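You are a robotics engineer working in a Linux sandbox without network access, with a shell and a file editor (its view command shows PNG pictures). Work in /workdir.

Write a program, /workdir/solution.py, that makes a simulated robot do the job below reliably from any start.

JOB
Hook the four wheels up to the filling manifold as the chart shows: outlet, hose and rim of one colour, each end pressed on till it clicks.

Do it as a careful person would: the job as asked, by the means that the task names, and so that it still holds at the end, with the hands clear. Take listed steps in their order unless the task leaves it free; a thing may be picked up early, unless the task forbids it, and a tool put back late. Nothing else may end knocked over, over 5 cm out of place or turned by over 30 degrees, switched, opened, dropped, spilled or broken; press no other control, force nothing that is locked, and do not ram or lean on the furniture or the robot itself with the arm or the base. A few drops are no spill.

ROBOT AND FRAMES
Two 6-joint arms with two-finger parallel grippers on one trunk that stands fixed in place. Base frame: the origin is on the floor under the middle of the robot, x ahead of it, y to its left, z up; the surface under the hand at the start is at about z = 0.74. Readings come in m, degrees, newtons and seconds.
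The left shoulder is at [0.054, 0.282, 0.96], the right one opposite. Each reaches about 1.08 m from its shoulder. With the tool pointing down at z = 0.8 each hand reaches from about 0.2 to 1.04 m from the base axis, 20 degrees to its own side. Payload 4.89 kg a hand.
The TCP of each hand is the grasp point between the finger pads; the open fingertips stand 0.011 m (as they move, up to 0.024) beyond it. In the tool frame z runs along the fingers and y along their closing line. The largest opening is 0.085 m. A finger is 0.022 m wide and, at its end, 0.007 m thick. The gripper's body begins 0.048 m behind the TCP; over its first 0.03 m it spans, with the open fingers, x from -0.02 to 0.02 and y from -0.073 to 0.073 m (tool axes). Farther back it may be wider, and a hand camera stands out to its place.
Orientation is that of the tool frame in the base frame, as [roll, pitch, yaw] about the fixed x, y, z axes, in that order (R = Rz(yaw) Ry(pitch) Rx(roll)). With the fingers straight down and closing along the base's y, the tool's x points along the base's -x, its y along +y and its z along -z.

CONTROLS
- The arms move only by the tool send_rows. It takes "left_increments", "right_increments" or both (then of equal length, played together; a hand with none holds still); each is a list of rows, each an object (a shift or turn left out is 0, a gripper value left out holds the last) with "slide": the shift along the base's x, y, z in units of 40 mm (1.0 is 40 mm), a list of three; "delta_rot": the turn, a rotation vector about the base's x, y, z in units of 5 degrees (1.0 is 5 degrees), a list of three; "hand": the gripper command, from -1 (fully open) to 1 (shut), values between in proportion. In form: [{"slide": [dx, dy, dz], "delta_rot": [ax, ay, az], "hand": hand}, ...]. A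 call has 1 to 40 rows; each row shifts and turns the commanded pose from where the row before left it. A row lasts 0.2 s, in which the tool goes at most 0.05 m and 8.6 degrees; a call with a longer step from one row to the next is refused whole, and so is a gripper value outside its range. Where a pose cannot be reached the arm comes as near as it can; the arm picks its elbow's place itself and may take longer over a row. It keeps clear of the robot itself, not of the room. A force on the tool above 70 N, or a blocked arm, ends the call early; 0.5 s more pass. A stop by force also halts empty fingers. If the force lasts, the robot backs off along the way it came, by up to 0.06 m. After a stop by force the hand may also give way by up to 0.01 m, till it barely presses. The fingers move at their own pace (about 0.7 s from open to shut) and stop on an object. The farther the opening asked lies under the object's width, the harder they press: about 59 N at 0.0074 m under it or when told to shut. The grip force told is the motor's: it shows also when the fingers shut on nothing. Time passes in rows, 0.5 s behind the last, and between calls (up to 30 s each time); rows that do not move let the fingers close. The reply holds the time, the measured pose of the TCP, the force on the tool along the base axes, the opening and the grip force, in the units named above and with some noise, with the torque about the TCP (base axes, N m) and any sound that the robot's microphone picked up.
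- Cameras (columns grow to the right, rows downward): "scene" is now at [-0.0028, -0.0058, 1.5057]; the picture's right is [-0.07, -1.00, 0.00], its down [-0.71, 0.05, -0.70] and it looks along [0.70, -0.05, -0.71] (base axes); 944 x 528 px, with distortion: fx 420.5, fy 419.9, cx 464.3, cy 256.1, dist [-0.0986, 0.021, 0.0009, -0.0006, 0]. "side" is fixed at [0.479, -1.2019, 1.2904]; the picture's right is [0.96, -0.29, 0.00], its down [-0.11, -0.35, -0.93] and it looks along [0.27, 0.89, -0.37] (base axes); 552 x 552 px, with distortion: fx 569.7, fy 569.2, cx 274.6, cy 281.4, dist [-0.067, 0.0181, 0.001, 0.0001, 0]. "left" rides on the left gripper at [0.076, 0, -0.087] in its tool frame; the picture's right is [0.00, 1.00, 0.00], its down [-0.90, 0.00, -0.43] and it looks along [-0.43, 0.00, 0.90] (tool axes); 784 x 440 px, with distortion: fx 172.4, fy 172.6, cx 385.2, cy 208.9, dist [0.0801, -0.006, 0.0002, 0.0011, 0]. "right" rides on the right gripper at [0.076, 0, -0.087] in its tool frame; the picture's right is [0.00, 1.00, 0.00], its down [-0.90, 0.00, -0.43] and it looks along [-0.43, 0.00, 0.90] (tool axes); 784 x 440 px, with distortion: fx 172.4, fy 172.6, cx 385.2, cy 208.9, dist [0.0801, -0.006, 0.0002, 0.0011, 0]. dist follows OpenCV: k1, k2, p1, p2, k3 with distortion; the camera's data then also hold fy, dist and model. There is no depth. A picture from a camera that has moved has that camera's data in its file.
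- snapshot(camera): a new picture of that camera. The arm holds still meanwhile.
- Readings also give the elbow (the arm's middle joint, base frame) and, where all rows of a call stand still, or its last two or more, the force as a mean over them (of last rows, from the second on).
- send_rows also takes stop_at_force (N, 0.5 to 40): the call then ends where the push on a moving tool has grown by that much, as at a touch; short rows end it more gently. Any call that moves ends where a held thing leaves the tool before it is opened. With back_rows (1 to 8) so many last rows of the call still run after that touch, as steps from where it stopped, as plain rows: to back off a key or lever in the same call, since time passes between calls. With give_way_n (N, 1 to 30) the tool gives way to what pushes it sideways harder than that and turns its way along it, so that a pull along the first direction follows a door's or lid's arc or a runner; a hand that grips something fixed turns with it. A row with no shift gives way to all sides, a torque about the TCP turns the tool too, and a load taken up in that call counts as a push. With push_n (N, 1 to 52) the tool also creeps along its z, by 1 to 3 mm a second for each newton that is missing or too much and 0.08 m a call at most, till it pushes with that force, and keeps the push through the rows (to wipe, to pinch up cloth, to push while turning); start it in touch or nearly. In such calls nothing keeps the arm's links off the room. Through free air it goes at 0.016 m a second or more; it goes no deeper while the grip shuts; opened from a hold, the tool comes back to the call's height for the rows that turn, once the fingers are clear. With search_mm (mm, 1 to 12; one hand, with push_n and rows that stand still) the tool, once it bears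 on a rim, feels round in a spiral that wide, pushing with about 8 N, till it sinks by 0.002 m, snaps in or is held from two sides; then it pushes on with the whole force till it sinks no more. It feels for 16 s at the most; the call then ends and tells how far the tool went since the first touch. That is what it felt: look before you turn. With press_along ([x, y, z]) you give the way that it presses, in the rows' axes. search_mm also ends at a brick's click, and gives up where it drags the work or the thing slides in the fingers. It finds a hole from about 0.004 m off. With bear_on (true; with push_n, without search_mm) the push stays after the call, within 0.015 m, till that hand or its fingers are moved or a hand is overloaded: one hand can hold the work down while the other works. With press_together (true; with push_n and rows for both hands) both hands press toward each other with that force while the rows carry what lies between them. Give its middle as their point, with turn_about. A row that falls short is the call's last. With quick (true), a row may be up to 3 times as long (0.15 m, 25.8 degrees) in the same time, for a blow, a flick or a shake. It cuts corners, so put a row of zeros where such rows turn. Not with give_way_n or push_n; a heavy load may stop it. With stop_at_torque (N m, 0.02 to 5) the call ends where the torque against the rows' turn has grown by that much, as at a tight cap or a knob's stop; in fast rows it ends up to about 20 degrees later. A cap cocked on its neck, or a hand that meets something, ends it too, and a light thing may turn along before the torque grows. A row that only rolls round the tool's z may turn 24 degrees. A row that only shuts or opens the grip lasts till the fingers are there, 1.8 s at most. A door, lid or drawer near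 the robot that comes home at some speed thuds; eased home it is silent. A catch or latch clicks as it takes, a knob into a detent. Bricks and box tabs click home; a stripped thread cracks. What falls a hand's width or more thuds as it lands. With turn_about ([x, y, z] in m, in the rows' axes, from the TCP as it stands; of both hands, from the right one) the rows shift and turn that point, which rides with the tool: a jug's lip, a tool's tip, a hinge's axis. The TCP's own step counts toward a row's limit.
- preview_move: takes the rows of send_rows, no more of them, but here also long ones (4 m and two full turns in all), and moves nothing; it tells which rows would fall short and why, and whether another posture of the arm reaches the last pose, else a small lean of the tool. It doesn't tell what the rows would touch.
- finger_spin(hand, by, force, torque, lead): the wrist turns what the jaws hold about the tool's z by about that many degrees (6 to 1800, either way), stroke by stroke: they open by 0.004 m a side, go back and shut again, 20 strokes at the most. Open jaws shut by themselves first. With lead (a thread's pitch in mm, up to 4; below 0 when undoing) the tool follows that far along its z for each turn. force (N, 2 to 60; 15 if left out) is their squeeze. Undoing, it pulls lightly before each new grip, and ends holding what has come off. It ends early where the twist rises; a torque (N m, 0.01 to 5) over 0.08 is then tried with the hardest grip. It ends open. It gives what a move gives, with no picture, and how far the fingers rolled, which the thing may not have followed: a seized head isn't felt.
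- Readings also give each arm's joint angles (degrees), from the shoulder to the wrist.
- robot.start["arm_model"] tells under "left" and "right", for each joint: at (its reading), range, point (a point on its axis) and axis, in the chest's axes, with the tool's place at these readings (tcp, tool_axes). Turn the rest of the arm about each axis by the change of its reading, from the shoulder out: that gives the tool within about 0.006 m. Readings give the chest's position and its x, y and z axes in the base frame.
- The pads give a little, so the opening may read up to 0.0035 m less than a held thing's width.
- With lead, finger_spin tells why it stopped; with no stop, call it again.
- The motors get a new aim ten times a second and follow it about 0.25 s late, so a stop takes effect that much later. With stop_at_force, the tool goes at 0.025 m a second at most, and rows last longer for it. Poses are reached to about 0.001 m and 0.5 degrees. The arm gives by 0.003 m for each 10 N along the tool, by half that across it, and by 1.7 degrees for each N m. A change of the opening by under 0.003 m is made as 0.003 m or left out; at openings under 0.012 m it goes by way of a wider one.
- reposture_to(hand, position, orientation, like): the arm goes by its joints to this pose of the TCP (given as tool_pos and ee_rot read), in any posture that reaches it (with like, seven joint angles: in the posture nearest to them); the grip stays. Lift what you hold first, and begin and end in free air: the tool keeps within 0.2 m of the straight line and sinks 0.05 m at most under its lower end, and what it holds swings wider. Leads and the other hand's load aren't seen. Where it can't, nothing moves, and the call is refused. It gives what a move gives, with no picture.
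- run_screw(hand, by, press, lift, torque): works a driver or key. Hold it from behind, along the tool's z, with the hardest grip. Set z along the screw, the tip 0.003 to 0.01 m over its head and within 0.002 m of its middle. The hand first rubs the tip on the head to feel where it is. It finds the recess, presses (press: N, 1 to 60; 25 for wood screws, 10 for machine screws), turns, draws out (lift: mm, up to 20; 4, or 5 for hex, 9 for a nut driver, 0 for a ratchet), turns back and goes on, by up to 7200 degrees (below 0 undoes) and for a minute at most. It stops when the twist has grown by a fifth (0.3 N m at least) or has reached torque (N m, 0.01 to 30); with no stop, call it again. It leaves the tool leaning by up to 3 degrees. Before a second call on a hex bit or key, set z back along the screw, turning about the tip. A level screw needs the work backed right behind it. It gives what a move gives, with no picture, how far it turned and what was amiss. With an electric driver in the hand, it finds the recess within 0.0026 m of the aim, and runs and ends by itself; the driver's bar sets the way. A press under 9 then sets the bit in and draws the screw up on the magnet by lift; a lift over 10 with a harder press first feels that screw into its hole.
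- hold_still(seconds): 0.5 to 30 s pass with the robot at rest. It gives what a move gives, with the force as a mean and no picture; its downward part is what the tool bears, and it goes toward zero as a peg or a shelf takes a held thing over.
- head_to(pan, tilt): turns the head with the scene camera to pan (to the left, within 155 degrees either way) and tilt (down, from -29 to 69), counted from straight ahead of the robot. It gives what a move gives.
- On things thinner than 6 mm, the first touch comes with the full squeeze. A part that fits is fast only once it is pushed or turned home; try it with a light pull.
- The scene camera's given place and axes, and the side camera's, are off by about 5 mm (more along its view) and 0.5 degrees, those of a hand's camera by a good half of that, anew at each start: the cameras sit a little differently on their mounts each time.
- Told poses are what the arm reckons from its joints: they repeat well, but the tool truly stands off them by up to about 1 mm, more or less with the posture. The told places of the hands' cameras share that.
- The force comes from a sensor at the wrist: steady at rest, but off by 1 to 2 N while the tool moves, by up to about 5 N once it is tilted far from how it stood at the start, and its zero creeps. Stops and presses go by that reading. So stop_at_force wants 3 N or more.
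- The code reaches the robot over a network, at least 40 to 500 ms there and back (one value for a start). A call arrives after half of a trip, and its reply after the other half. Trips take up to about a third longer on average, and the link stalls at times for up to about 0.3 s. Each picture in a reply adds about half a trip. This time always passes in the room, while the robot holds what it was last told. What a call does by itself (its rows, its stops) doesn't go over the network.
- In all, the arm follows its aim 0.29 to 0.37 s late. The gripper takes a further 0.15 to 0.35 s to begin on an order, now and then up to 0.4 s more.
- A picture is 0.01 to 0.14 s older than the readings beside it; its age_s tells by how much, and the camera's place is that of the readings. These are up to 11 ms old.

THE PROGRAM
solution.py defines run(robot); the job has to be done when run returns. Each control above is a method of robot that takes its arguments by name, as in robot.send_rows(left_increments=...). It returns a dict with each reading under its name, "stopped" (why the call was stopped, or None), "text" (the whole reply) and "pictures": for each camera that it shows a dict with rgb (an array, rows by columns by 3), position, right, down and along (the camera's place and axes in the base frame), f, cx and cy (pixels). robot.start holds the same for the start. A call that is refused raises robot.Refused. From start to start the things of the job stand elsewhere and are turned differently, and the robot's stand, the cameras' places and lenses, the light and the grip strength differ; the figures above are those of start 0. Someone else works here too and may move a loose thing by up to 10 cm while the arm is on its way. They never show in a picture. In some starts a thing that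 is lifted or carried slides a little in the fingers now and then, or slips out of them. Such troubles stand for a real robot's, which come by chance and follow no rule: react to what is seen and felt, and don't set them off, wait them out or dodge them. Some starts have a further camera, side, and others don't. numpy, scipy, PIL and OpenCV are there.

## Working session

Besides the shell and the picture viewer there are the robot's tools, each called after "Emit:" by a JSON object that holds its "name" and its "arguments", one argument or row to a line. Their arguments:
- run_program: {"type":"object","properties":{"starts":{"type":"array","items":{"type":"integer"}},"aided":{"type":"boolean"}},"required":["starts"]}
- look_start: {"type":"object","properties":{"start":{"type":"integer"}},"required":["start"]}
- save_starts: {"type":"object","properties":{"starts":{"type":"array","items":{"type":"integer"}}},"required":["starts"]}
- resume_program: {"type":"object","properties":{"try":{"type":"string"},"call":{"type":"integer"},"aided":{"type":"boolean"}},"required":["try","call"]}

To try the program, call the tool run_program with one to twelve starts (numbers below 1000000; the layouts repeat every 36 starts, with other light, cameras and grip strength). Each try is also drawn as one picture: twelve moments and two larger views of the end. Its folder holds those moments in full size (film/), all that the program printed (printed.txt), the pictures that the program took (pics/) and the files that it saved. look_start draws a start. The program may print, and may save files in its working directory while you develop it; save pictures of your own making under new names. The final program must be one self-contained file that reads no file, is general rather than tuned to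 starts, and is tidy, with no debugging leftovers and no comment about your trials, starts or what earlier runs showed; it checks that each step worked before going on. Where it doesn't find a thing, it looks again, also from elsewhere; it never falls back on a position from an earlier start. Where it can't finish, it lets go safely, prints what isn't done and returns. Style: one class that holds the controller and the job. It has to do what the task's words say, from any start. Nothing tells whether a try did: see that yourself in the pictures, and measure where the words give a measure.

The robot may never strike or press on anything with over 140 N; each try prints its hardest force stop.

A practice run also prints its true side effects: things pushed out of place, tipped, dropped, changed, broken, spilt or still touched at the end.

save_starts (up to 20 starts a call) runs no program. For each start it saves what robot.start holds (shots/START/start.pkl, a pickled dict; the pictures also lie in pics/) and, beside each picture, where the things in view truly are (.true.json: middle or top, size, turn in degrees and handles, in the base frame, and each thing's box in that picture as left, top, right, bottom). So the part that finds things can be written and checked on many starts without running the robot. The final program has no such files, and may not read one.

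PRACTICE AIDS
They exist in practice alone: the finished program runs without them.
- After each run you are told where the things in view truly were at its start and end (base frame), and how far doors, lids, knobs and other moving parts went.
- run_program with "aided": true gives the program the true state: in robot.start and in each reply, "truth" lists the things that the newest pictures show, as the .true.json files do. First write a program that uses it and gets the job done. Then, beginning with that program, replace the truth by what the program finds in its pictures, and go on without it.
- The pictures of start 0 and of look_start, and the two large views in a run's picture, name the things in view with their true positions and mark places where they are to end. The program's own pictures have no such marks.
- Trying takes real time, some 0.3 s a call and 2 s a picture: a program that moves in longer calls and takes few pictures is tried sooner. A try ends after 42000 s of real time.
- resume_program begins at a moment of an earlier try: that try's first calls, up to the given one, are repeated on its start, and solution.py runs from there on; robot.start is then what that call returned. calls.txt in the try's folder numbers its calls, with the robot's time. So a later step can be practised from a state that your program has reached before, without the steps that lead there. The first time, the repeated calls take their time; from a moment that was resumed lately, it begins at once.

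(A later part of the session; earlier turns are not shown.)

```bash
cd /workdir && cat src/f_job*
```

```text
# ---------------------------------------------------------------- the job

class WheelHookUp:
    """Drives the robot through the job: look over the table, put one hose end on, look again."""

    STATIONS = [((0.55, 0.22), 25), ((0.69, 0.14), 15), ((0.82, 0.22), -5), ((0.74, 0.45), 5)]
    FURTHER_STATIONS = [((0.82, 0.4), -10), ((0.77, 0.13), 0), ((0.62, 0.36), 25)]
    RESTING, PARKING = ((0.68, 0.22), 15), ((0.52, 0.66), 0)
    MOST_STEPS = 30

    # The tries at a socket: the degrees by which the end is taken to be tipped in the hand, and the mm to feel round.
    TRIES = {"plug": [(0, 3), (7, 3), (0, 5), (-6, 3), (12, 3)], "chuck": [(0, 5), (7, 5), (-7, 5)]}

    def __init__(self, robot):
        self.robot = robot
        self.reading = robot.start
        self.mounts = {}
        self.told_places = {}
        for hand in SIDE:
            picture = robot.start["pictures"][hand]
            self.told_places[hand] = (picture["position"] - self.pose(hand)[0]) @ tool_rotation(picture)
        self.scene = Record(manifold=None, wheels={}, sockets={}, on=set(), hoses={}, ends={})
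        self.pressed = {}
        self.snaps = 0
        self.setbacks = Counter()
        self.random = np.random.default_rng(0)

    # ---- moving and feeling

    def pose(self, hand):
        return (np.array(self.reading[hand + "_tool_pos"]),
                Rotation.from_euler("xyz", self.reading[hand + "_ee_rot"], degrees=True).as_matrix())

    def height(self, hand):
        return self.reading[hand + "_tool_pos"][2]

    def width(self, hand):
        return self.reading[hand + "_gripper_width"]

    def force(self, hand):
        return np.array(self.reading.get(hand + "_mean force", self.reading[hand + "_force"]))

    def force_at_rest(self, hand):
        self.send({hand: [{}] * 3})
        return self.force(hand)

    def send(self, rows, **options):
        """Plays rows, given by hand, and tells whether they ran to their end."""
        count = max(map(len, rows.values()))
        padded = {hand + "_increments": own + [{}] * (count - len(own)) for hand, own in rows.items()}
        for first in range(0, count, 40):
            part = {name: own[first:first + 40] for name, own in padded.items()}
            self.reading = self.robot.send_rows(**part, **options)
            self.snaps += "snap" in self.reading["text"]
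            if self.reading["stopped"]:
                return False
        return True

    def rows_to(self, hand, poses, step=ROW_SHIFT, opening=None):
        rows = rows_through(path_through(hand, [self.pose(hand), *poses], step)) + [{}]
        if opening is not None:
            rows[0]["hand"] = grip_value(opening)
        return rows

    def go(self, hand, *poses, step=ROW_SHIFT, opening=None, **options):
        return self.send({hand: self.rows_to(hand, poses, step, opening)}, **options)

    def shift(self, hand, offset):
        """Moves the hand's aim by a small offset, whatever it presses on."""
        count = 1 + int(np.linalg.norm(offset) / 0.005)
        return self.send({hand: [{"slide": (offset / count / 0.04).tolist()}] * count + [{}] * 3})

    def grip(self, hand, opening):
        self.send({hand: [{"hand": grip_value(opening)}]})

    def holds(self, plan):
        expected = HOSE_WIDTH - 0.001 if plan.fit.kind == "hose" else GRIP_WIDTH + 0.001
        return abs(self.width(plan.hand) - expected) < 0.0028

    def travel_height(self):
        """A height for the hands that is clear of the arches of the hoses."""
        finished = [colour for colour in PAINT if all((colour, kind) in self.pressed for kind in FITTING)]
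        return TABLE + 0.28 + 0.08 * any(hose_length(self.scene, colour) == OUTER_HOSE for colour in finished)

    def aloft(self, hand, pose):
        return within_reach(hand, (at_height(pose[0], max(self.travel_height(), pose[0][2])), pose[1]))

    def station(self, hand, place, lean):
        """The pose at travelling height over a place, mirrored for the right hand."""
        return self.aloft(hand, (np.array([place[0], place[1] * SIDE[hand], 0]), leaning(0, lean)))

    def go_both(self, place, lean):
        self.send({hand: self.rows_to(hand, [self.station(hand, place, lean)], opening=OPEN) for hand in SIDE})

    def withdraw(self, hand):
        """Lifts the empty hand out of the work, slipping aside if a hose catches it, and takes it to its own side."""
        for limit, azimuth in product((5, 10), (180, 90 * SIDE[hand], -90 * SIDE[hand], 0)):
            if self.go(hand, self.aloft(hand, self.pose(hand)), stop_at_force=limit):
                break
            self.go(hand, moved(self.pose(hand), 0.03 * DOWN + 0.07 * level(azimuth)), stop_at_force=limit)
        self.go(hand, self.station(hand, *self.RESTING))

    # ---- looking

    def picture(self, hand):
        return self.robot.snapshot(camera=hand)["pictures"][hand]

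    def look(self, hand):
        return make_view(self.picture(hand), self.mounts[hand], self.told_places[hand], self.width(hand))

    def look_round(self, stations):
        """The views of both hands from some stations, which shift a little once something has gone amiss."""
        pictures = {hand: [] for hand in SIDE}
        for place, lean in stations:
            aside = self.random.uniform((-0.05, -0.01), (0.01, 0.05)) if any(self.setbacks.values()) else 0
            self.go_both(np.array(place) + aside, lean)
            for hand in SIDE:
                pictures[hand].append(self.picture(hand))
        self.mounts = self.mounts or {hand: camera_mount(pictures[hand]) for hand in SIDE}
        return [make_view(picture, self.mounts[hand], self.told_places[hand], OPEN)
                for hand in SIDE for picture in pictures[hand]]

    def survey(self):
        """Looks over the table, from further places if anything is missing, and tells whether the sockets are known."""
        views = []
        for stations in (self.STATIONS, self.FURTHER_STATIONS):
            views += self.look_round(stations)
            all_sockets = self.find_sockets(views)
            if self.scene.manifold and self.find_hoses(views) and all_sockets:
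                break
        self.go_both(*self.PARKING)
        return self.scene.manifold is not None

    def find_sockets(self, views):
        """Notes the wheels, valves and outlets, and tells whether they all show. A hidden valve goes with its wheel."""
        scene, count = self.scene, 0
        for colour in PAINT:
            wheel = find_wheel(views, colour)
            valve = None if wheel is None else find_valve(views, colour, wheel)
            count += valve is not None
            if valve is None and wheel is not None and colour in scene.wheels:
                valve = scene.sockets[colour, "chuck"] + wheel - scene.wheels[colour]
            if valve is not None:
                scene.wheels[colour], scene.sockets[colour, "chuck"] = wheel, valve
        if len(scene.wheels) == len(PAINT) and not scene.manifold:
            scene.manifold = find_manifold(views, scene.wheels)
        if scene.manifold:
            scene.sockets.update({(colour, "plug"): top for colour, top in scene.manifold.outlets.items()})
        return count == len(PAINT)

    def find_hoses(self, views):
        """Traces the hoses and tells whether every end shows: on where it was pressed on, and loose otherwise."""
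        scene = self.scene
        scene.on, scene.ends = {end for end in self.pressed if not is_bare(views, scene, *end)}, {}
        for colour in sorted(PAINT, key=lambda colour: colour == "yellow"):
            points, thickness = trace_hose(views, scene, colour)
            scene.hoses[colour] = thinned(points)
            for fit in find_fittings(views, scene, colour, points, thickness):
                scene.ends[colour, fit.kind] = fit
        for end, fit in scene.ends.items():
            if np.linalg.norm(fit.middle - seated_middle(scene, *end)) > 0.02:
                self.pressed.pop(end, None)
        return scene.on == set(self.pressed) and len(scene.on) + len(scene.ends) == len(ENDS)

    # ---- handling a hose

    def take(self, plan):
        """Grips a hose end or a piece of hose and gives its pose in the tool, or None with the hand open again."""
        hand, fit, grasp = plan.hand, plan.fit, plan.grasp
        before = moved(grasp.pose, -APPROACH * grasp.inward)
        self.go(hand, self.aloft(hand, self.pose(hand)), self.aloft(hand, before), opening=grasp.opening)
        if not self.go(hand, before, stop_at_force=6):
            return None
        if self.go(hand, moved(grasp.pose, -0.022 * grasp.inward), stop_at_force=6):
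            near = fit if fit.kind == "hose" else refit(self.look(hand), self.scene, fit)
            if near and np.linalg.norm(near.middle - fit.middle) < 0.006:
                offset = near.middle - fit.middle
                aim = moved(grasp.pose, (offset - grasp.inward * (offset @ grasp.inward)) * (1, 1, 0))
                self.go(hand, aim, step=0.004, stop_at_force=7)
                if np.linalg.norm(self.pose(hand)[0] - aim[0]) < 0.003:
                    self.grip(hand, 0.002 * (fit.kind == "hose"))
                    if self.holds(plan):
                        held = in_tool(self.pose(hand), near)
                        held.middle[1], held.axis = 0, unit(held.axis * (1, 0, 1))
                        return held
                    self.grip(hand, grasp.opening)
        self.go(hand, before, step=0.015)
        return None

    def lead(self, plan, poses, step):
        """Takes what is held through some poses and tells whether it got there.

        The force sensor drifts as the wrist turns, so a stop counts as a snag only if it comes again after a step back.
        """
        path, stop = path_through(plan.hand, [self.pose(plan.hand), *poses], step), -np.inf
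        start = 0
        while not self.go(plan.hand, *path[start + 1:], step=step, stop_at_force=5) and self.holds(plan):
            last_stop, stop = stop, start + nearest(path[start:], self.pose(plan.hand))
            if stop <= last_stop + 1:
                return False
            start = max(stop - 2, 0)
            self.go(plan.hand, path[start], step=step)
        return self.holds(plan)

    def carry(self, plan, way_out=()):
        """Lifts what is held and brings it near its place."""
        return self.lead(plan, [*way_out, *plan.lift], ROW_SHIFT) and self.lead(plan, plan.carry, 0.018)

    def set_down(self, hand, pose):
        """Lowers what is held to a pose, or until it touches, and lets go of it."""
        self.go(hand, pose, stop_at_force=4)
        self.grip(hand, LET_GO)
        self.go(hand, moved(self.pose(hand), 0.04 * UP), step=0.01)

    def retrace(self, plan):
        """Takes what is held back along the way it came and lets go of it there."""
        way = [moved(plan.grasp.pose, -0.02 * plan.grasp.inward + 0.01 * UP)] + plan.lift + plan.carry
        self.go(plan.hand, *way[:max(nearest(way, self.pose(plan.hand)), 1)][::-1], stop_at_force=9)
        self.set_down(plan.hand, moved(plan.grasp.pose, 0.003 * UP))

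    def give_back(self, plan, held):
        """Lays a hose whose end did not go on out on the table again, or only opens the hand if the end is lost."""
        hand, scene, pose = plan.hand, self.scene, self.pose(plan.hand)
        if not self.holds(plan):
            self.grip(hand, LET_GO)
            return
        piece = Record(colour=plan.fit.colour, kind=plan.fit.kind, middle=placed(pose, held.middle), beyond=0.012)
        grasp = Record(pose=pose, held=held, slant=plan.grasp.slant, cost=0)
        back = cheapest(scene, laying_plans(scene, hand, piece, grasp, layings_of(scene, piece, plan.landing)))
        if back and self.carry(back):
            self.set_down(hand, back.goal)
        else:
            self.retrace(plan)

    def line_up(self, plan, held):
        """Looks at the held end and its socket from just over it. Gives the end's pose in the tool, or None."""
        hand, scene, colour, kind = plan.hand, self.scene, plan.fit.colour, plan.fit.kind
        azimuth, views = plan.seating.azimuth, []
        for aside in ((0.025, -0.025) if kind == "chuck" else (0,)):
            place = at_height(scene.sockets[colour, kind] + aside * level(azimuth + 90), CARRY - 0.01)
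            self.go(hand, holding(held, place, azimuth), step=0.012, stop_at_force=7)
            if not self.holds(plan):
                return None
            views.append(self.look(hand))
        if kind == "chuck" and not self.sight_valve(views, colour, level(azimuth)):
            return None
        return held_pose(views[-1], plan.fit, held)

    def sight_valve(self, views, colour, ahead):
        """Corrects a valve's place by close views, which tell little of its distance. False if its wheel has moved."""
        scene, wheel = self.scene, find_wheel(views, colour)
        valve = None if wheel is None else find_valve(views, colour, wheel)
        if valve is None:
            return wheel is not None and np.linalg.norm(wheel - scene.wheels[colour]) < 0.015
        offset = valve - scene.sockets[colour, "chuck"]
        scene.sockets[colour, "chuck"] = valve - ahead * np.clip(offset @ ahead, -0.005, 0.005)
        if np.linalg.norm(offset) > 0.015:
            scene.wheels[colour] = wheel
            return False
        return True

    def press_on(self, plan, held, search):
        """Sets the held end into its socket and presses. Tells whether it went in; if not, it is lifted off again."""
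        hand, end, fitting = plan.hand, (plan.fit.colour, plan.fit.kind), FITTING[plan.fit.kind]
        position, rotation = holding(held, seated_middle(self.scene, *end), plan.seating.azimuth)
        tip = held.middle + fitting.tip * held.axis
        mouth = (self.scene.sockets[end] - rotation @ tip)[2]
        if not (self.go(hand, (at_height(position, mouth + 0.03), rotation), step=0.012)
                and self.go(hand, (at_height(position, mouth + 0.004), rotation), stop_at_force=5)):
            return False
        press = Record(hand=hand, free=self.force_at_rest(hand), snaps=self.snaps, seat=position[2])
        self.go(hand, (position + 0.002 * UP, rotation), step=0.002, stop_at_force=8)
        if mouth - self.height(hand) < fitting.entry[0]:
            self.send({hand: [{}] * 5}, push_n=10, search_mm=search, press_along=DOWN.tolist())
            upright = placed(self.pose(hand), tip) - rotation @ tip, rotation
            self.send({hand: self.rows_to(hand, [upright]) + [{}] * 2})
        inside = self.enters(press, mouth, *fitting.entry[1:]) or self.snaps > press.snaps
        if inside:
            self.press_down(press, 48)
            self.pressed[end] = Record(azimuth=plan.seating.azimuth, snapped=self.snaps > press.snaps)
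        self.ease_off(press)
        if not inside:
            self.go(hand, (at_height(self.pose(hand)[0], mouth + 0.03), rotation), step=0.003, stop_at_force=5)
        return inside

    def enters(self, press, mouth, light_depth, firm_depth):
        """Pushes lightly, then firmly, and tells whether the end is in its socket, not on its mouth or beside it."""
        hand, start = press.hand, self.pose(press.hand)[0]
        self.press_down(press, 8)
        depth, drift = mouth - self.height(hand), np.linalg.norm((self.pose(hand)[0] - start)[:2])
        return (light_depth < depth < 0.0116 - drift / 2
                and self.press_down(press, 18) > 18 and mouth - self.height(hand) > firm_depth)

    def press_down(self, press, limit):
        """Presses ever harder, with no force sideways, until firmly past a snap, to a limit, or past the seat.

        The press holds the force on the free tool and the snaps heard before it. Gives the last push.
        """
        for _ in range(25):
            load = self.force(press.hand) - press.free
            enough = min(limit, 24) if self.snaps > press.snaps else limit
            if load[2] > enough or self.height(press.hand) < press.seat - 0.003:
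                break
            self.shift(press.hand, 0.003 * DOWN + 0.0002 * load * (1, 1, 0))
        return load[2]

    def ease_off(self, press):
        for _ in range(6):
            load = self.force(press.hand) - press.free
            if np.linalg.norm(load) < 3:
                break
            self.shift(press.hand, load * (0.0002, 0.0002, 0.0005))

    def leave(self, plan):
        """Lets go of a seated end and backs out from under its hose."""
        hand, back = plan.hand, -level(plan.seating.azimuth)
        self.grip(hand, LET_GO)
        pose = self.pose(hand)
        self.go(hand, moved(pose, 0.04 * back + 0.015 * UP), moved(pose, 0.07 * back + 0.08 * UP), stop_at_force=8)

    # ---- the job

    def luck(self, task):
        """A source of random extra costs, so that a task that went amiss is tried in another way."""
        return lambda: self.random.uniform(0, min(self.setbacks[task], 3))

    def next_plan(self):
        """What to do next: reseat an end that is stuck, or else the task with the best rank and the cheapest plan."""
        scene = self.scene
        for end in self.missing():
            plan = (end in scene.on and self.setbacks[end] < 6
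                    and reseat_plan(scene, *end, self.pressed[end].azimuth, self.luck(end)))
            if plan:
                return plan
        best = Record(rank=np.inf, plan=None)
        for rank, task in sorted((rank + self.setbacks[task] * (2 + self.setbacks[task]), task)
                                 for task, rank in ranked_tasks(scene).items()):
            if rank < best.rank:
                plan = (press_plan(scene, scene.ends[task], self.luck(task)) if task in scene.ends
                        else shift_plan(scene, task[0], self.luck(task)))
                if plan and rank + plan.cost < best.rank:
                    best = Record(rank=rank + plan.cost, plan=plan)
        return best.plan

    def lay_anew(self, plan):
        """Takes a hose by a piece and lays it out straight. As no end is put on by that, it tells False."""
        if self.take(plan):
            if self.carry(plan, [moved(plan.grasp.pose, -0.03 * plan.grasp.inward + 0.01 * UP)]):
                self.set_down(plan.hand, plan.goal)
            elif self.holds(plan):
                self.retrace(plan)
        return False

    def put_on(self, plan):
        """Takes a hose end and presses it on. Tells whether it went into its socket.

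        The camera cannot see how an end is tipped between the pads, so the tries after a miss allow for that.
        """
        held = self.take(plan)
        if not held:
            return False
        if not self.carry(plan, [moved(plan.grasp.pose, -0.03 * plan.grasp.inward + 0.01 * UP)]):
            if self.holds(plan):
                self.retrace(plan)
            return False
        for pivot, search in self.TRIES[plan.fit.kind]:
            seen = self.line_up(plan, held)
            if not seen:
                break
            held = seen
            if self.press_on(plan, pivoted(held, pivot), search):
                self.leave(plan)
                return True
        self.give_back(plan, held)
        return False

    def take_ferrule(self, plan):
        """Closes the pads on a standing end's ferrule, going higher or lower if they meet its grip or its hose."""
        for _ in range(3):
            self.grip(plan.hand, 0.002)
            too_wide = self.width(plan.hand) - FERRULE_WIDTH
            if abs(too_wide) < 0.0025:
                return True
            self.grip(plan.hand, LET_GO)
            self.shift(plan.hand, 0.003 * np.sign(too_wide) * UP)
        return False

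    def reseat(self, plan):
        """Grips an end that is stuck short of its snap by its ferrule and presses harder. Tells whether it snapped."""
        hand, end, seated = plan.hand, (plan.fit.colour, plan.fit.kind), plan.seating.way[0]
        pose, state = moved(seated, 0.005 * UP), self.pressed[end]
        before = moved(pose, 0.01 * UP - APPROACH * level(plan.seating.azimuth))
        state.azimuth = plan.seating.azimuth
        self.go(hand, self.aloft(hand, before), opening=plan.opening)
        if self.go(hand, before, pose, stop_at_force=6):
            press = Record(hand=hand, free=self.force_at_rest(hand), snaps=self.snaps, seat=seated[0][2])
            if self.take_ferrule(plan):
                self.press_down(press, 58)
                self.ease_off(press)
                state.snapped = self.snaps > press.snaps
            elif self.setbacks[end]:
                del self.pressed[end]
                self.scene.on.remove(end)
            self.leave(plan)
        return state.snapped

    def step(self, plan):
        """Carries a plan out and takes the hand away empty."""
        hand, task = plan.hand, (plan.fit.colour, plan.fit.kind)
        action = self.reseat if task in self.scene.on else self.put_on if task in ENDS else self.lay_anew
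        try:
            self.setbacks[task] += not action(plan)
        except self.robot.Refused as refusal:
            print("A move was refused:", refusal)
            self.setbacks[task] += 1
            if 0.004 < self.width(hand) < LET_GO - 0.01:
                self.set_down(hand, (at_height(self.pose(hand)[0], TABLE + 0.04), self.pose(hand)[1]))
        if self.width(hand) < LET_GO - 0.01:
            self.grip(hand, LET_GO)
        self.withdraw(hand)

    def missing(self):
        return [end for end in ENDS if end not in self.scene.on or not self.pressed[end].snapped]

    def work(self):
        """Looks and acts by turns until every end is on, or until nothing more can be found to do."""
        for steps_left in range(self.MOST_STEPS, -1, -1):
            found = self.survey()
            if not self.missing():
                return
            plan = found and steps_left and self.next_plan()
            self.setbacks["survey"] = 0 if plan else self.setbacks["survey"] + 1
            if plan:
                self.step(plan)
            elif self.setbacks["survey"] > 5:
                break
        print("Not done: these hose ends are not clicked on: " + ", ".join(" ".join(end) for end in self.missing()))


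def run(robot):
    WheelHookUp(robot).work()
```

```bash
cd /workdir && cat src/e_plan.py
```

```text
# ---------------------------------------------------------------- room for the gripper

@lru_cache
def gripper_points(opening):
    return np.vstack([block_points(block, 0.009) for block in gripper_blocks(opening)])


def placed(pose, points):
    return pose[0] + points @ pose[1].T


def moved(pose, offset):
    return pose[0] + offset, pose[1]


def count_inside(blocks, poses, points, margin=0.005):
    """How many of the points lie in or close to some blocks of the tool, in any of some poses."""
    x, y, z = np.array([(points - position) @ rotation for position, rotation in poses]).T
    inside = np.zeros(x.shape, bool)
    for one, other in np.array(blocks):
        part = np.clip((z - one[0]) / (other[0] - one[0]), 0, 1)
        near_z, x0, x1, y0, y1 = (start + part * (end - start) for start, end in zip(one, other))
        inside |= np.max([np.abs(z - near_z), x0 - x, x - x1, y0 - y, y - y1], 0) < margin
    return inside.any(1).sum()


def room_of(scene, poses, opening):
    """The least gap between the gripper in some poses and the things that do not give way."""
    return clearance(scene, np.vstack([placed(pose, gripper_points(opening)) for pose in poses])).min()


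def other_hoses(scene, colour):
    """Points on the other hoses and their loose ends. The tops of arches count thrice: they can hook the gripper."""
    points = [cloud for paint, cloud in scene.hoses.items() if paint != colour]
    points += 2 * [cloud[cloud[:, 2] > TABLE + 0.19] for cloud in points]
    points += [cone(fit.middle, fit.axis, start, end, radius - 0.003)[::4] for fit in scene.ends.values()
               if fit.colour != colour for start, end, radius, _ in FITTING[fit.kind].parts]
    return np.vstack(points)


def can_reach(scene, hand, poses):
    """Whether an arm gets to all these poses with its wrist clear of the table and the work."""
    if not all(reachable(hand, *pose) for pose in poses):
        return False
    joints = np.vstack([posture(hand, *pose).joints for pose in poses])
    return min(clearance(scene, joints).min(), joints[:, 2].min() - TABLE) > 0.08


def holding(held, place, azimuth, dip=90):
    """The tool's pose with the held end at a place, its tip dipping by some degrees, its hose toward an azimuth."""
    cos, sin = np.cos(np.radians(dip)), np.sin(np.radians(dip))
    rotation = (frame(sin * DOWN - cos * level(azimuth), cos * DOWN + sin * level(azimuth))
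                @ frame(held.axis, np.array([0, 0, 1.0])).T)
    return place - rotation @ held.middle, rotation


def facing(pose):
    """The azimuth toward which a pose leads the hose of a held end."""
    return azimuth_of(np.cross(DOWN, pose[1][:, 1]))


def in_tool(pose, fit):
    return Record(middle=(fit.middle - pose[0]) @ pose[1], axis=fit.axis @ pose[1])


def pivoted(held, degrees):
    """A held end as it would sit between the pads if it were tipped toward the palm about its ferrule."""
    axis = turn((0, 1, 0), degrees) @ held.axis
    return Record(middle=held.middle + 0.02 * (axis - held.axis), axis=axis)


def grasps_of(scene, fit):
    """The ways to take a hose end, the fingers slanting so that its tip stands free, or else a piece of hose."""
    slants, least_depth = ((90, 65, 45), 0.002) if fit.kind == "hose" else ((45, 55, 65, 75), 0.0055)
    own = scene.hoses[fit.colour]
    soft = np.vstack([other_hoses(scene, fit.colour), own[np.linalg.norm(own - fit.middle, axis=1) > 0.045]])
    soft = soft[np.linalg.norm((soft - fit.middle)[:, :2], axis=1) < 0.2]
    up, sideways = across(fit.axis)
    options = []
    for slant, roll in product(slants, range(-180, 180, 12)):
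        inward = -np.cos(np.radians(roll)) * up - np.sin(np.radians(roll)) * sideways
        rotation = frame(np.cos(np.radians(slant)) * fit.axis + np.sin(np.radians(slant)) * inward, fit.axis)
        corner = fit.middle + fit.axis * min(0, 0.016 - 0.022 * np.sin(np.radians(slant)))
        touching = corner - rotation @ (-0.011, 0, finger_reach(GRIP_WIDTH)), rotation
        for opening in (0.036, 0.027):
            lowest = min(placed(touching, gripper_points(width))[:, 2].min() for width in (opening, GRIP_WIDTH))
            depth = min(0.012, (lowest - TABLE - 0.0012) / max(-inward[2], 0.05))
            if depth < least_depth or inward[2] > 0.3:
                continue
            pose = moved(touching, inward * depth)
            way_in = [moved(pose, -inward * back) for back in (0, 0.012, 0.03, APPROACH)]
            room = room_of(scene, way_in[::2], opening)
            if room < 0.002:
                continue
            way_in += [moved(way_in[-1], rise * UP) for rise in (0.03, 0.07, 0.11, 0.15)]
            tip = finger_reach(opening)
            jaws = [[(z, -0.011, 0.011, -opening / 2 - 0.008, opening / 2 + 0.008) for z in (tip, tip - 0.035)]]
            cost = (0.05 * abs(slant - slants[0]) + 400 * max(least_depth + 0.002 - depth, 0) + 0.6 * (opening < 0.03)
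                    + 300 * max(0.008 - room, 0) + 0.5 * (1 + rotation[2, 2]) + 0.003 * abs(roll)
                    + count_inside(jaws, [pose], soft, 0.0035)
                    + 0.1 * count_inside(gripper_blocks(opening), way_in, soft))
            options.append(Record(pose=pose, inward=inward, opening=opening, slant=slant, cost=cost,
                                  held=in_tool(pose, fit)))
    return options


def best_grasp(scene, hand, grasps, luck):
    """The cheapest of some grasps that a hand can reach. Luck adds to each cost, so that a second try differs."""
    for grasp in sorted(grasps, key=lambda grasp: grasp.cost + luck()):
        if can_reach(scene, hand, [grasp.pose, moved(grasp.pose, -APPROACH * grasp.inward)]):
            return grasp
    return None


def seatings_of(scene, fit, held, opening=LET_GO):
    """The azimuths from which a held end can be pressed on and left again, with what each costs."""
    place, soft = seated_middle(scene, fit.colour, fit.kind), other_hoses(scene, fit.colour)
    options = []
    for azimuth in range(-130, 131, 10):
        pose = holding(held, place, azimuth)
        way = [pose, moved(pose, 0.035 * UP), moved(pose, 0.075 * UP), moved(pose, 0.015 * UP - 0.04 * level(azimuth))]
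        room = room_of(scene, way[::3], opening)
        if room > 0.002:
            cost = 300 * max(0.005 - room, 0) + 0.08 * count_inside(gripper_blocks(opening), way, soft)
            options.append(Record(azimuth=azimuth, place=place, way=way, cost=cost))
    return options


# ---------------------------------------------------------------- leading a hose

def hose_length(scene, colour):
    outer = np.linalg.norm(scene.sockets[colour, "plug"] - scene.manifold.middle) > OUTLET_PITCH
    return OUTER_HOSE if outer else INNER_HOSE


def anchor_of(scene, colour):
    """The socket of the end that is on, for a hose that is begun; None for a loose one."""
    return next((scene.sockets[colour, kind] for kind in FITTING if (colour, kind) in scene.on), None)


def loose_ends(scene, colour):
    """Where the paint stops at those ends of a hose that were found lying loose."""
    return [fit.middle + 0.01 * fit.axis for fit in scene.ends.values() if fit.colour == colour]


def runs_from(points, place):
    """How far along a traced hose its points lie from the one nearest to a place."""
    gaps = np.linalg.norm(points[:, None] - points, axis=-1)
    links = np.maximum(gaps * (gaps < 0.02), minimum_spanning_tree(gaps).toarray())
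    return dijkstra(links, directed=False, indices=np.linalg.norm(points - place, axis=1).argmin())


def far_end(scene, colour, place):
    """The end of a loose hose that lies farther along it from a place."""
    ends = loose_ends(scene, colour)
    points = np.vstack([scene.hoses[colour], place] + ends)
    runs = runs_from(points, place)
    if len(ends) == 2:
        return ends[runs[-2:].argmax()]
    return points[np.argmax(runs * (runs < hose_length(scene, colour) + 0.08))]


def lies_on(upper, lower):
    """Whether one traced hose lies across another."""
    def count_over(points, others):
        offsets = points[:, None] - others[others[:, 2] < TABLE + 0.03]
        near = (np.linalg.norm(offsets[..., :2], axis=-1) < 0.011) & (np.abs(offsets[..., 2]) < 0.025)
        return ((offsets[..., 2] * near).sum(1) > 0.003 * near.sum(1)).sum()

    return count_over(upper, lower) > max(2, 1.5 * count_over(lower, upper))


def astray(scene, colour):
    """Whether a hose lies over or among the manifold and the wheels."""
    points = scene.hoses[colour]
    behind = (points - scene.manifold.middle) @ scene.manifold.front < 0.015
    return (behind & (clearance(scene, points * (1, 1, 0) + (TABLE + 0.03) * UP) < 0.005)).sum() > 5


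def landing_cost(scene, colour, spot):
    """How ill a spot suits a hose's free end. It belongs on the open strip in front of the manifold."""
    spot = at_height(spot, TABLE + 0.01)
    offset = spot - scene.manifold.middle
    before, room = offset @ scene.manifold.front, clearance(scene, spot)
    if not 0.02 < before < 0.18 or abs(offset @ scene.manifold.along) > 0.56 or room < 0.02:
        return np.inf
    gaps = [np.linalg.norm(fit.middle - spot) for fit in scene.ends.values() if fit.colour != colour]
    crowd = sum((np.linalg.norm(points - spot, axis=1) < 0.025).sum()
                for paint, points in scene.hoses.items() if paint != colour)
    return (50 * max(0.06 - room, 0) + 50 * max(before - 0.125, 0) + 0.04 * crowd
            + sum(30 * max(0.045 - gap, 0) for gap in gaps))


def span_of(link, height):
    """How far off on the table the free end of a taut hose lies when its other end is held at a height."""
    return np.sqrt(max(link ** 2 - (height - TABLE - 0.01) ** 2, 0))


def towed(scene, link, free, places):
    """Where a hose's free end comes to lie when the hose is led through some places, and what that way costs.

    It costs to draw the end over things, and to push the hose together or swing it round while its end lies.
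    """
    path = np.vstack([np.linspace(start, end, 1 + int(np.linalg.norm(end - start) / 0.025), endpoint=False)
                      for start, end in zip(places, places[1:])] + [places[-1]])
    track = []
    for place in path:
        offset = (free - place) * (1, 1, 0)
        offset *= min(1, span_of(link, place[2]) / (np.linalg.norm(offset) + 1e-9))
        free = at_height(place + offset, max(TABLE + 0.01, place[2] - link))
        track.append(free)
    track = np.array(track)
    chords = (track - path) / link
    flatness = np.linalg.norm(chords[:, :2], axis=1)
    caught = sum(clearance(scene, path + part * link * chords) < 0.005 for part in (0.7, 0.85, 1))
    snags = np.linalg.norm(np.diff(track[:, :2], axis=0), axis=1) @ (caught * flatness)[1:]
    pushed = np.maximum(-np.diff(np.linalg.norm(chords, axis=1)), 0).sum()
    swung = np.abs(wrap(np.diff(azimuth_of(chords.T)))) @ (np.minimum(flatness[1:], flatness[:-1]) > 0.15)
    return free, 10 * snags + 12 * pushed ** 2 + (swung / 90) ** 2


def hoisting(place, free, link):
    """Places that lift a hose from its near end until it hangs clear over where its free end lay."""
    top = at_height(free, TABLE + link + 0.1)
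    return [at_height(top + np.cos(angle) * (place - top), place[2] + np.sin(angle) * (top[2] - place[2]))
            for angle in np.radians([22, 45, 68, 90])]


def lowering(landing, place, link):
    """Places that set a hanging hose's free end down on a spot and lay the hose, taut, toward a place."""
    foot, toward = at_height(landing, TABLE + 0.01), unit((place - landing) * (1, 1, 0))
    angles = np.linspace(np.pi / 2, np.arcsin((place[2] - foot[2]) / link), 5)[:-1]
    arc = [foot + link * (np.cos(angle) * toward + np.sin(angle) * UP) for angle in angles]
    return [foot + (link + 0.09) * UP] + arc


def bearing(scene, offset):
    """The azimuth of an offset, counted from the manifold's front."""
    return wrap(azimuth_of(offset) - azimuth_of(scene.manifold.front))


def sweeping(scene, anchor, start, end, radius, height):
    """Places that swing a hose round the end that is on, by the front, from one place toward another."""
    polar = [(bearing(scene, offset), min(np.hypot(*offset[:2]), radius)) for offset in (start - anchor, end - anchor)]
    return [at_height(anchor + distance * level(azimuth_of(scene.manifold.front) + angle), height)
            for angle, distance in np.linspace(*polar, 2 + int(abs(polar[1][0] - polar[0][0]) / 25))[:-1]]


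def turned_to(anchor, places, azimuths):
    """For each place the azimuth between two given ones that faces an anchor best."""
    return [np.clip(azimuth_of(anchor - place), min(azimuths), max(azimuths)) for place in places]


def way_of(places, azimuths, dips):
    """Places, each with an azimuth and a dip; those given run evenly from the first place to the last."""
    at = np.linspace(1, 0, len(places))[::-1]
    return list(zip(places, *(np.interp(at, np.linspace(0, 1, len(values)), values) for values in (azimuths, dips))))


def trails_of(scene, fit):
    """The ways for a hose's first end to its socket: dragging the hose along, or hanging it up and laying it anew."""
    colour, front = fit.colour, scene.manifold.front
    over, link = at_height(scene.sockets[colour, fit.kind], CARRY), hose_length(scene, colour) - 0.027
    free, span = far_end(scene, colour, fit.middle), span_of(link, CARRY)
    trails = [Record(lift=[at_height(fit.middle, CARRY - 0.04)], carry=[over + before * front], cost=before)
              for before in (0.09, 0.13, 0.17)]
    for landing in (over + span * level(azimuth) for azimuth in range(-180, 180, 6)):
        if np.isfinite(landing_cost(scene, colour, landing)):
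            trails.append(Record(lift=hoisting(fit.middle, free, link), carry=lowering(landing, over, link), cost=2.5))
    soft = other_hoses(scene, colour)
    onward = bearing(scene, scene.sockets[colour, other_end(fit.kind)] - over)
    for trail in trails:
        trail.landing, cost = towed(scene, link, free, [fit.middle] + trail.lift + trail.carry + [over])
        trail.azimuth = azimuth_of(trail.landing - over)
        slack = 1 - np.linalg.norm((trail.landing - over)[:2]) / span
        arch = np.linspace(over, trail.landing, 20)[1:15]
        trail.cost += (cost + landing_cost(scene, colour, trail.landing + 0.04 * slack * front)
                       + max(abs(bearing(scene, trail.landing - over) - onward) - 130, 0) / 25
                       + 100 * max(0.012 - clearance(scene, arch).min(), 0)
                       + 0.2 * (cKDTree(soft).query(arch)[0] < 0.015).sum())
    return [trail for trail in trails if np.isfinite(trail.cost)]


def layings_of(scene, piece, free):
    """The ways to lay a hose that is held by a piece out straight, with its free end in front of the manifold."""
    manifold, colour, length = scene.manifold, piece.colour, hose_length(scene, piece.colour)
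    anchor, layings = anchor_of(scene, colour), []
    if anchor is not None:
        run = length + 0.03 - piece.beyond
        radius, height = (np.interp(run, (0.08, 0.15, 0.22, 0.28, 0.35, 0.5), values) for values in
                          ((0.04, 0.105, 0.15, 0.21, 0.28, 0.43), (0.16, 0.145, 0.08, 0.025, 0.014, 0.014)))
        for angle in range(-180, 180, 6):
            place = at_height(anchor + radius * level(angle), TABLE + height)
            sweep = sweeping(scene, anchor, piece.middle, place, 0.55 * run, CARRY + min(piece.beyond, 0.4 * run))
            cost = landing_cost(scene, colour, anchor + (length - 0.06) * level(angle))
            layings.append(Record(lift=sweep[:1], carry=sweep[1:], place=place, azimuth=wrap(angle + 180), cost=cost))
        return [laying for laying in layings if np.isfinite(laying.cost)]
    link = length - 0.015 - piece.beyond
    ends = np.array([fit.middle for fit in scene.ends.values() if fit.colour != colour]).reshape(-1, 3)
    lying = cKDTree(other_hoses(scene, colour))
    for before, along, sign in product((0.07, 0.095, 0.12, 0.145), np.arange(-0.48, 0.49, 0.06), (1, -1)):
        place = at_height(manifold.middle + before * manifold.front + along * manifold.along, TABLE + 0.014)
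        toward = sign * manifold.along
        near_cost = landing_cost(scene, colour, place - piece.beyond * toward)
        low = CARRY - 0.04 + piece.beyond
        dragged = [at_height(piece.middle, low)], [at_height(place + 0.15 * toward, low)], 0
        hung = hoisting(piece.middle, free, link), lowering(place + (link + 0.07) * toward, place, link), 2
        for lift, carry, cost in (dragged, hung) if np.isfinite(near_cost) else ():
            landing, towing = towed(scene, link, free, [piece.middle] + lift + carry + [place])
            line = np.linspace(place, landing + 0.07 * unit(landing - place), 20)
            cost += (near_cost + towing + landing_cost(scene, colour, line[-1])
                     + 20 * (link - (landing - place) @ toward) + 0.4 * (lying.query(line)[0] < 0.018).sum()
                     + 100 * np.maximum(0.035 - np.linalg.norm(line[:, None] - ends, axis=-1).min(0), 0).sum())
            layings.append(Record(lift=lift, carry=carry, place=place, azimuth=azimuth_of(toward), cost=cost))
    return [laying for laying in layings if np.isfinite(laying.cost)]


# ---------------------------------------------------------------- plans

def turn_of(scene, colour):
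    """How long a hose may wait. One that is begun goes first, then one that lies in the way.

    The others fill the row of outlets from its middle, so that no outlet is left between two hoses.
    """
    if anchor_of(scene, colour) is not None:
        return -30
    if astray(scene, colour):
        return -12
    taken = [scene.sockets[paint, "plug"] for paint, _ in scene.on] or [scene.manifold.middle]
    apart = np.linalg.norm(taken - scene.sockets[colour, "plug"], axis=1).min() > 1.2 * OUTLET_PITCH
    return 3 * (hose_length(scene, colour) == OUTER_HOSE) + 9 * apart


def ranked_tasks(scene):
    """A rank for each end to put on and each hose to lay anew. A hose that covers or crowds another may go first."""
    turns = {colour: turn_of(scene, colour) for colour, kind in ENDS if (colour, kind) not in scene.on}
    pairs = list(permutations(turns, 2))
    covering = [(one, other) for one, other in pairs if lies_on(scene.hoses[one], scene.hoses[other])]
    crowding = [(one, other) for one, other in pairs for end in loose_ends(scene, other)
                if (np.linalg.norm(scene.hoses[one] - end, axis=1) < 0.03).any()]
    ranks = {}
    for colour, rank in turns.items():
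        delay = 8 * any(other == colour for _, other in covering)
        ranks.update({end: rank + delay for end in scene.ends if end[0] == colour})
        hindered = [turns[other] + delay / 4 for one, other in covering + crowding if one == colour]
        ranks[colour, "hose"] = 4.5 + min([rank + delay] + hindered)
    return ranks


def cheapest(scene, plans):
    """The plan that costs least once its ways are turned into poses that the arm can reach; None if there is none."""
    best = Record(cost=np.inf)
    for plan in sorted(plans, key=lambda plan: plan.cost)[:200]:
        if plan.cost >= best.cost:
            break
        wanted = [holding(plan.grasp.held, *step) for step in plan.lift + plan.carry]
        poses = [within_reach(plan.hand, pose) for pose in wanted]
        if can_reach(scene, plan.hand, poses) and room_of(scene, poses, GRIP_WIDTH) > 0:
            path = path_through(plan.hand, poses + [plan.goal], 0.03)
            plan.cost += (8 * sum(np.linalg.norm(pose[0] - aim[0]) for pose, aim in zip(poses, wanted))
                          + 0.08 * count_inside(gripper_blocks(GRIP_WIDTH), path, other_hoses(scene, plan.fit.colour)))
            plan.lift, plan.carry = poses[:len(plan.lift)], poses[len(plan.lift):]
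            best = min(best, plan, key=lambda plan: plan.cost)
    return best if np.isfinite(best.cost) else None


def press_plan(scene, fit, luck):
    """The cheapest way to bring a hose end to its socket."""
    grasps, anchor = grasps_of(scene, fit), anchor_of(scene, fit.colour)
    trails = trails_of(scene, fit) if anchor is None else []
    plans = []
    for hand, slant in product(SIDE, sorted({grasp.slant for grasp in grasps})):
        grasp = best_grasp(scene, hand, [grasp for grasp in grasps if grasp.slant == slant], luck)
        for seating in seatings_of(scene, fit, grasp.held) if grasp else []:
            if not can_reach(scene, hand, seating.way):
                continue
            azimuths, upright = (facing(grasp.pose), seating.azimuth), 90 - slant
            common = dict(hand=hand, fit=fit, grasp=grasp, seating=seating, goal=seating.way[2])
            cost = grasp.cost + seating.cost + luck() + 30 * max(0.04 - posture(hand, *seating.way[2]).spare, 0)
            for trail in trails:
                plans.append(Record(**common, lift=way_of(trail.lift, azimuths[:1], [upright]), landing=trail.landing,
                                    carry=way_of(trail.carry, azimuths[1:], [upright, 70]),
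                                    cost=cost + trail.cost + (wrap(seating.azimuth - trail.azimuth) / 45) ** 2))
            for before in (0, 0.08) if anchor is not None else ():
                via = at_height(seating.place + before * scene.manifold.front, CARRY)
                sweep = sweeping(scene, anchor, fit.middle, via, hose_length(scene, fit.colour) - 0.12, CARRY)
                turning = turned_to(anchor, sweep[1:], azimuths) + [seating.azimuth]
                bend = wrap(seating.azimuth - azimuth_of(anchor - seating.place))
                plans.append(Record(**common, lift=way_of(sweep[:1], azimuths[:1], [70]), landing=anchor,
                                    carry=way_of(sweep[1:] + [via], turning, [90]),
                                    cost=cost + before + 0.3 * (bend / 45) ** 2))
    return cheapest(scene, plans)


def reseat_plan(scene, colour, kind, last_azimuth, luck):
    """The cheapest way to grip an end that stands in its socket by its ferrule, across the way it was last held.

    The pads then set it upright, and their lowest corners bear on its shoulder, so that it cannot slide.
    """
    scene = Record(**{**vars(scene), "on": scene.on - {(colour, kind)}})
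    fit, axis = Record(colour=colour, kind=kind), unit([1, 0, 1])
    held = Record(axis=axis, middle=(0.011, 0, finger_reach(FERRULE_WIDTH)) - FITTING[kind].shoulder * axis)
    arch = scene.hoses[colour]
    arch = arch[np.linalg.norm((arch - scene.sockets[colour, kind])[:, :2], axis=1) > 0.025]
    opening = 0.056 if kind == "chuck" else LET_GO
    plans = [Record(hand=hand, fit=fit, seating=seating, opening=opening,
                    cost=seating.cost + luck() + 4 * (level(seating.azimuth) @ level(last_azimuth)) ** 2
                    + 0.08 * count_inside(gripper_blocks(opening), seating.way, arch) - SIDE[hand] * seating.place[1])
             for hand, seating in product(SIDE, seatings_of(scene, fit, held, opening))
             if can_reach(scene, hand, seating.way)]
    return min(plans, key=lambda plan: plan.cost, default=None)


def laying_plans(scene, hand, piece, grasp, layings):
    """Plans that lay a hose down in each of some ways, with one hand and one grasp."""
    plans, upright = [], 90 - grasp.slant
    for laying in layings:
        goal = holding(grasp.held, laying.place, laying.azimuth, 0)
        if can_reach(scene, hand, [goal]) and room_of(scene, [goal], LET_GO) > 0.004:
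            azimuths = facing(grasp.pose), laying.azimuth
            turning = azimuths if anchor_of(scene, piece.colour) is not None else azimuths[1:]
            carry = way_of(laying.carry + [laying.place + 0.04 * UP], turning, [upright, upright, 0])
            cost = grasp.cost + laying.cost + 30 * piece.beyond + abs(azimuths[1] - azimuths[0]) / 360
            plans.append(Record(hand=hand, fit=piece, grasp=grasp, goal=goal, cost=cost,
                                lift=way_of(laying.lift, azimuths[:1], [upright]), carry=carry))
    return plans


def pieces_of(scene, colour):
    """Straight pieces of a hose that might be gripped. Each points to the nearest free end, some way beyond it."""
    points, anchor, ends = scene.hoses[colour], anchor_of(scene, colour), loose_ends(scene, colour)
    if len(points) < 10:
        return []
    if anchor is None:
        one = far_end(scene, colour, points.mean(0))
        ways, wanted = [runs_from(points, end) for end in (one, far_end(scene, colour, one))], (0.06, 0.1, 0.16)
    else:
        length = hose_length(scene, colour)
        ways = [runs_from(points, end) for end in ends] + [length + 0.05 - runs_from(points, anchor + 0.02 * UP)]
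        wanted = np.arange(0.06, length - 0.07, 0.03)
    pieces = []
    for way, beyond in product(ways, wanted):
        near = np.abs(way - beyond) < 0.016
        if near.sum() >= 4 and np.ptp(points[near], axis=0).max() < 0.045:
            middle = points[near].mean(0)
            axis = unit((beyond - way[near]) @ (points[near] - middle))
            if middle[2] < TABLE + 0.008:
                middle, axis = at_height(middle, TABLE + HOSE_WIDTH / 2), unit(axis * (1, 1, 0))
            pieces.append(Record(colour=colour, kind="hose", middle=middle, axis=axis, beyond=beyond))
    return [piece for piece in pieces if all(np.linalg.norm(piece.middle - end) > 0.04 for end in ends)]


def shift_plan(scene, colour, luck):
    """The cheapest way to take a hose by a piece near its end and lay it out in front of the manifold."""
    plans = []
    for piece in pieces_of(scene, colour):
        grasps = grasps_of(scene, piece)
        chosen = {hand: best_grasp(scene, hand, grasps, luck) for hand in SIDE}
        if any(chosen.values()):
            layings = layings_of(scene, piece, far_end(scene, colour, piece.middle + piece.beyond * piece.axis))
            for laying in layings:
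                laying.cost += luck()
            plans += [plan for hand, grasp in chosen.items() if grasp
                      for plan in laying_plans(scene, hand, piece, grasp, layings)]
    return cheapest(scene, plans)
```

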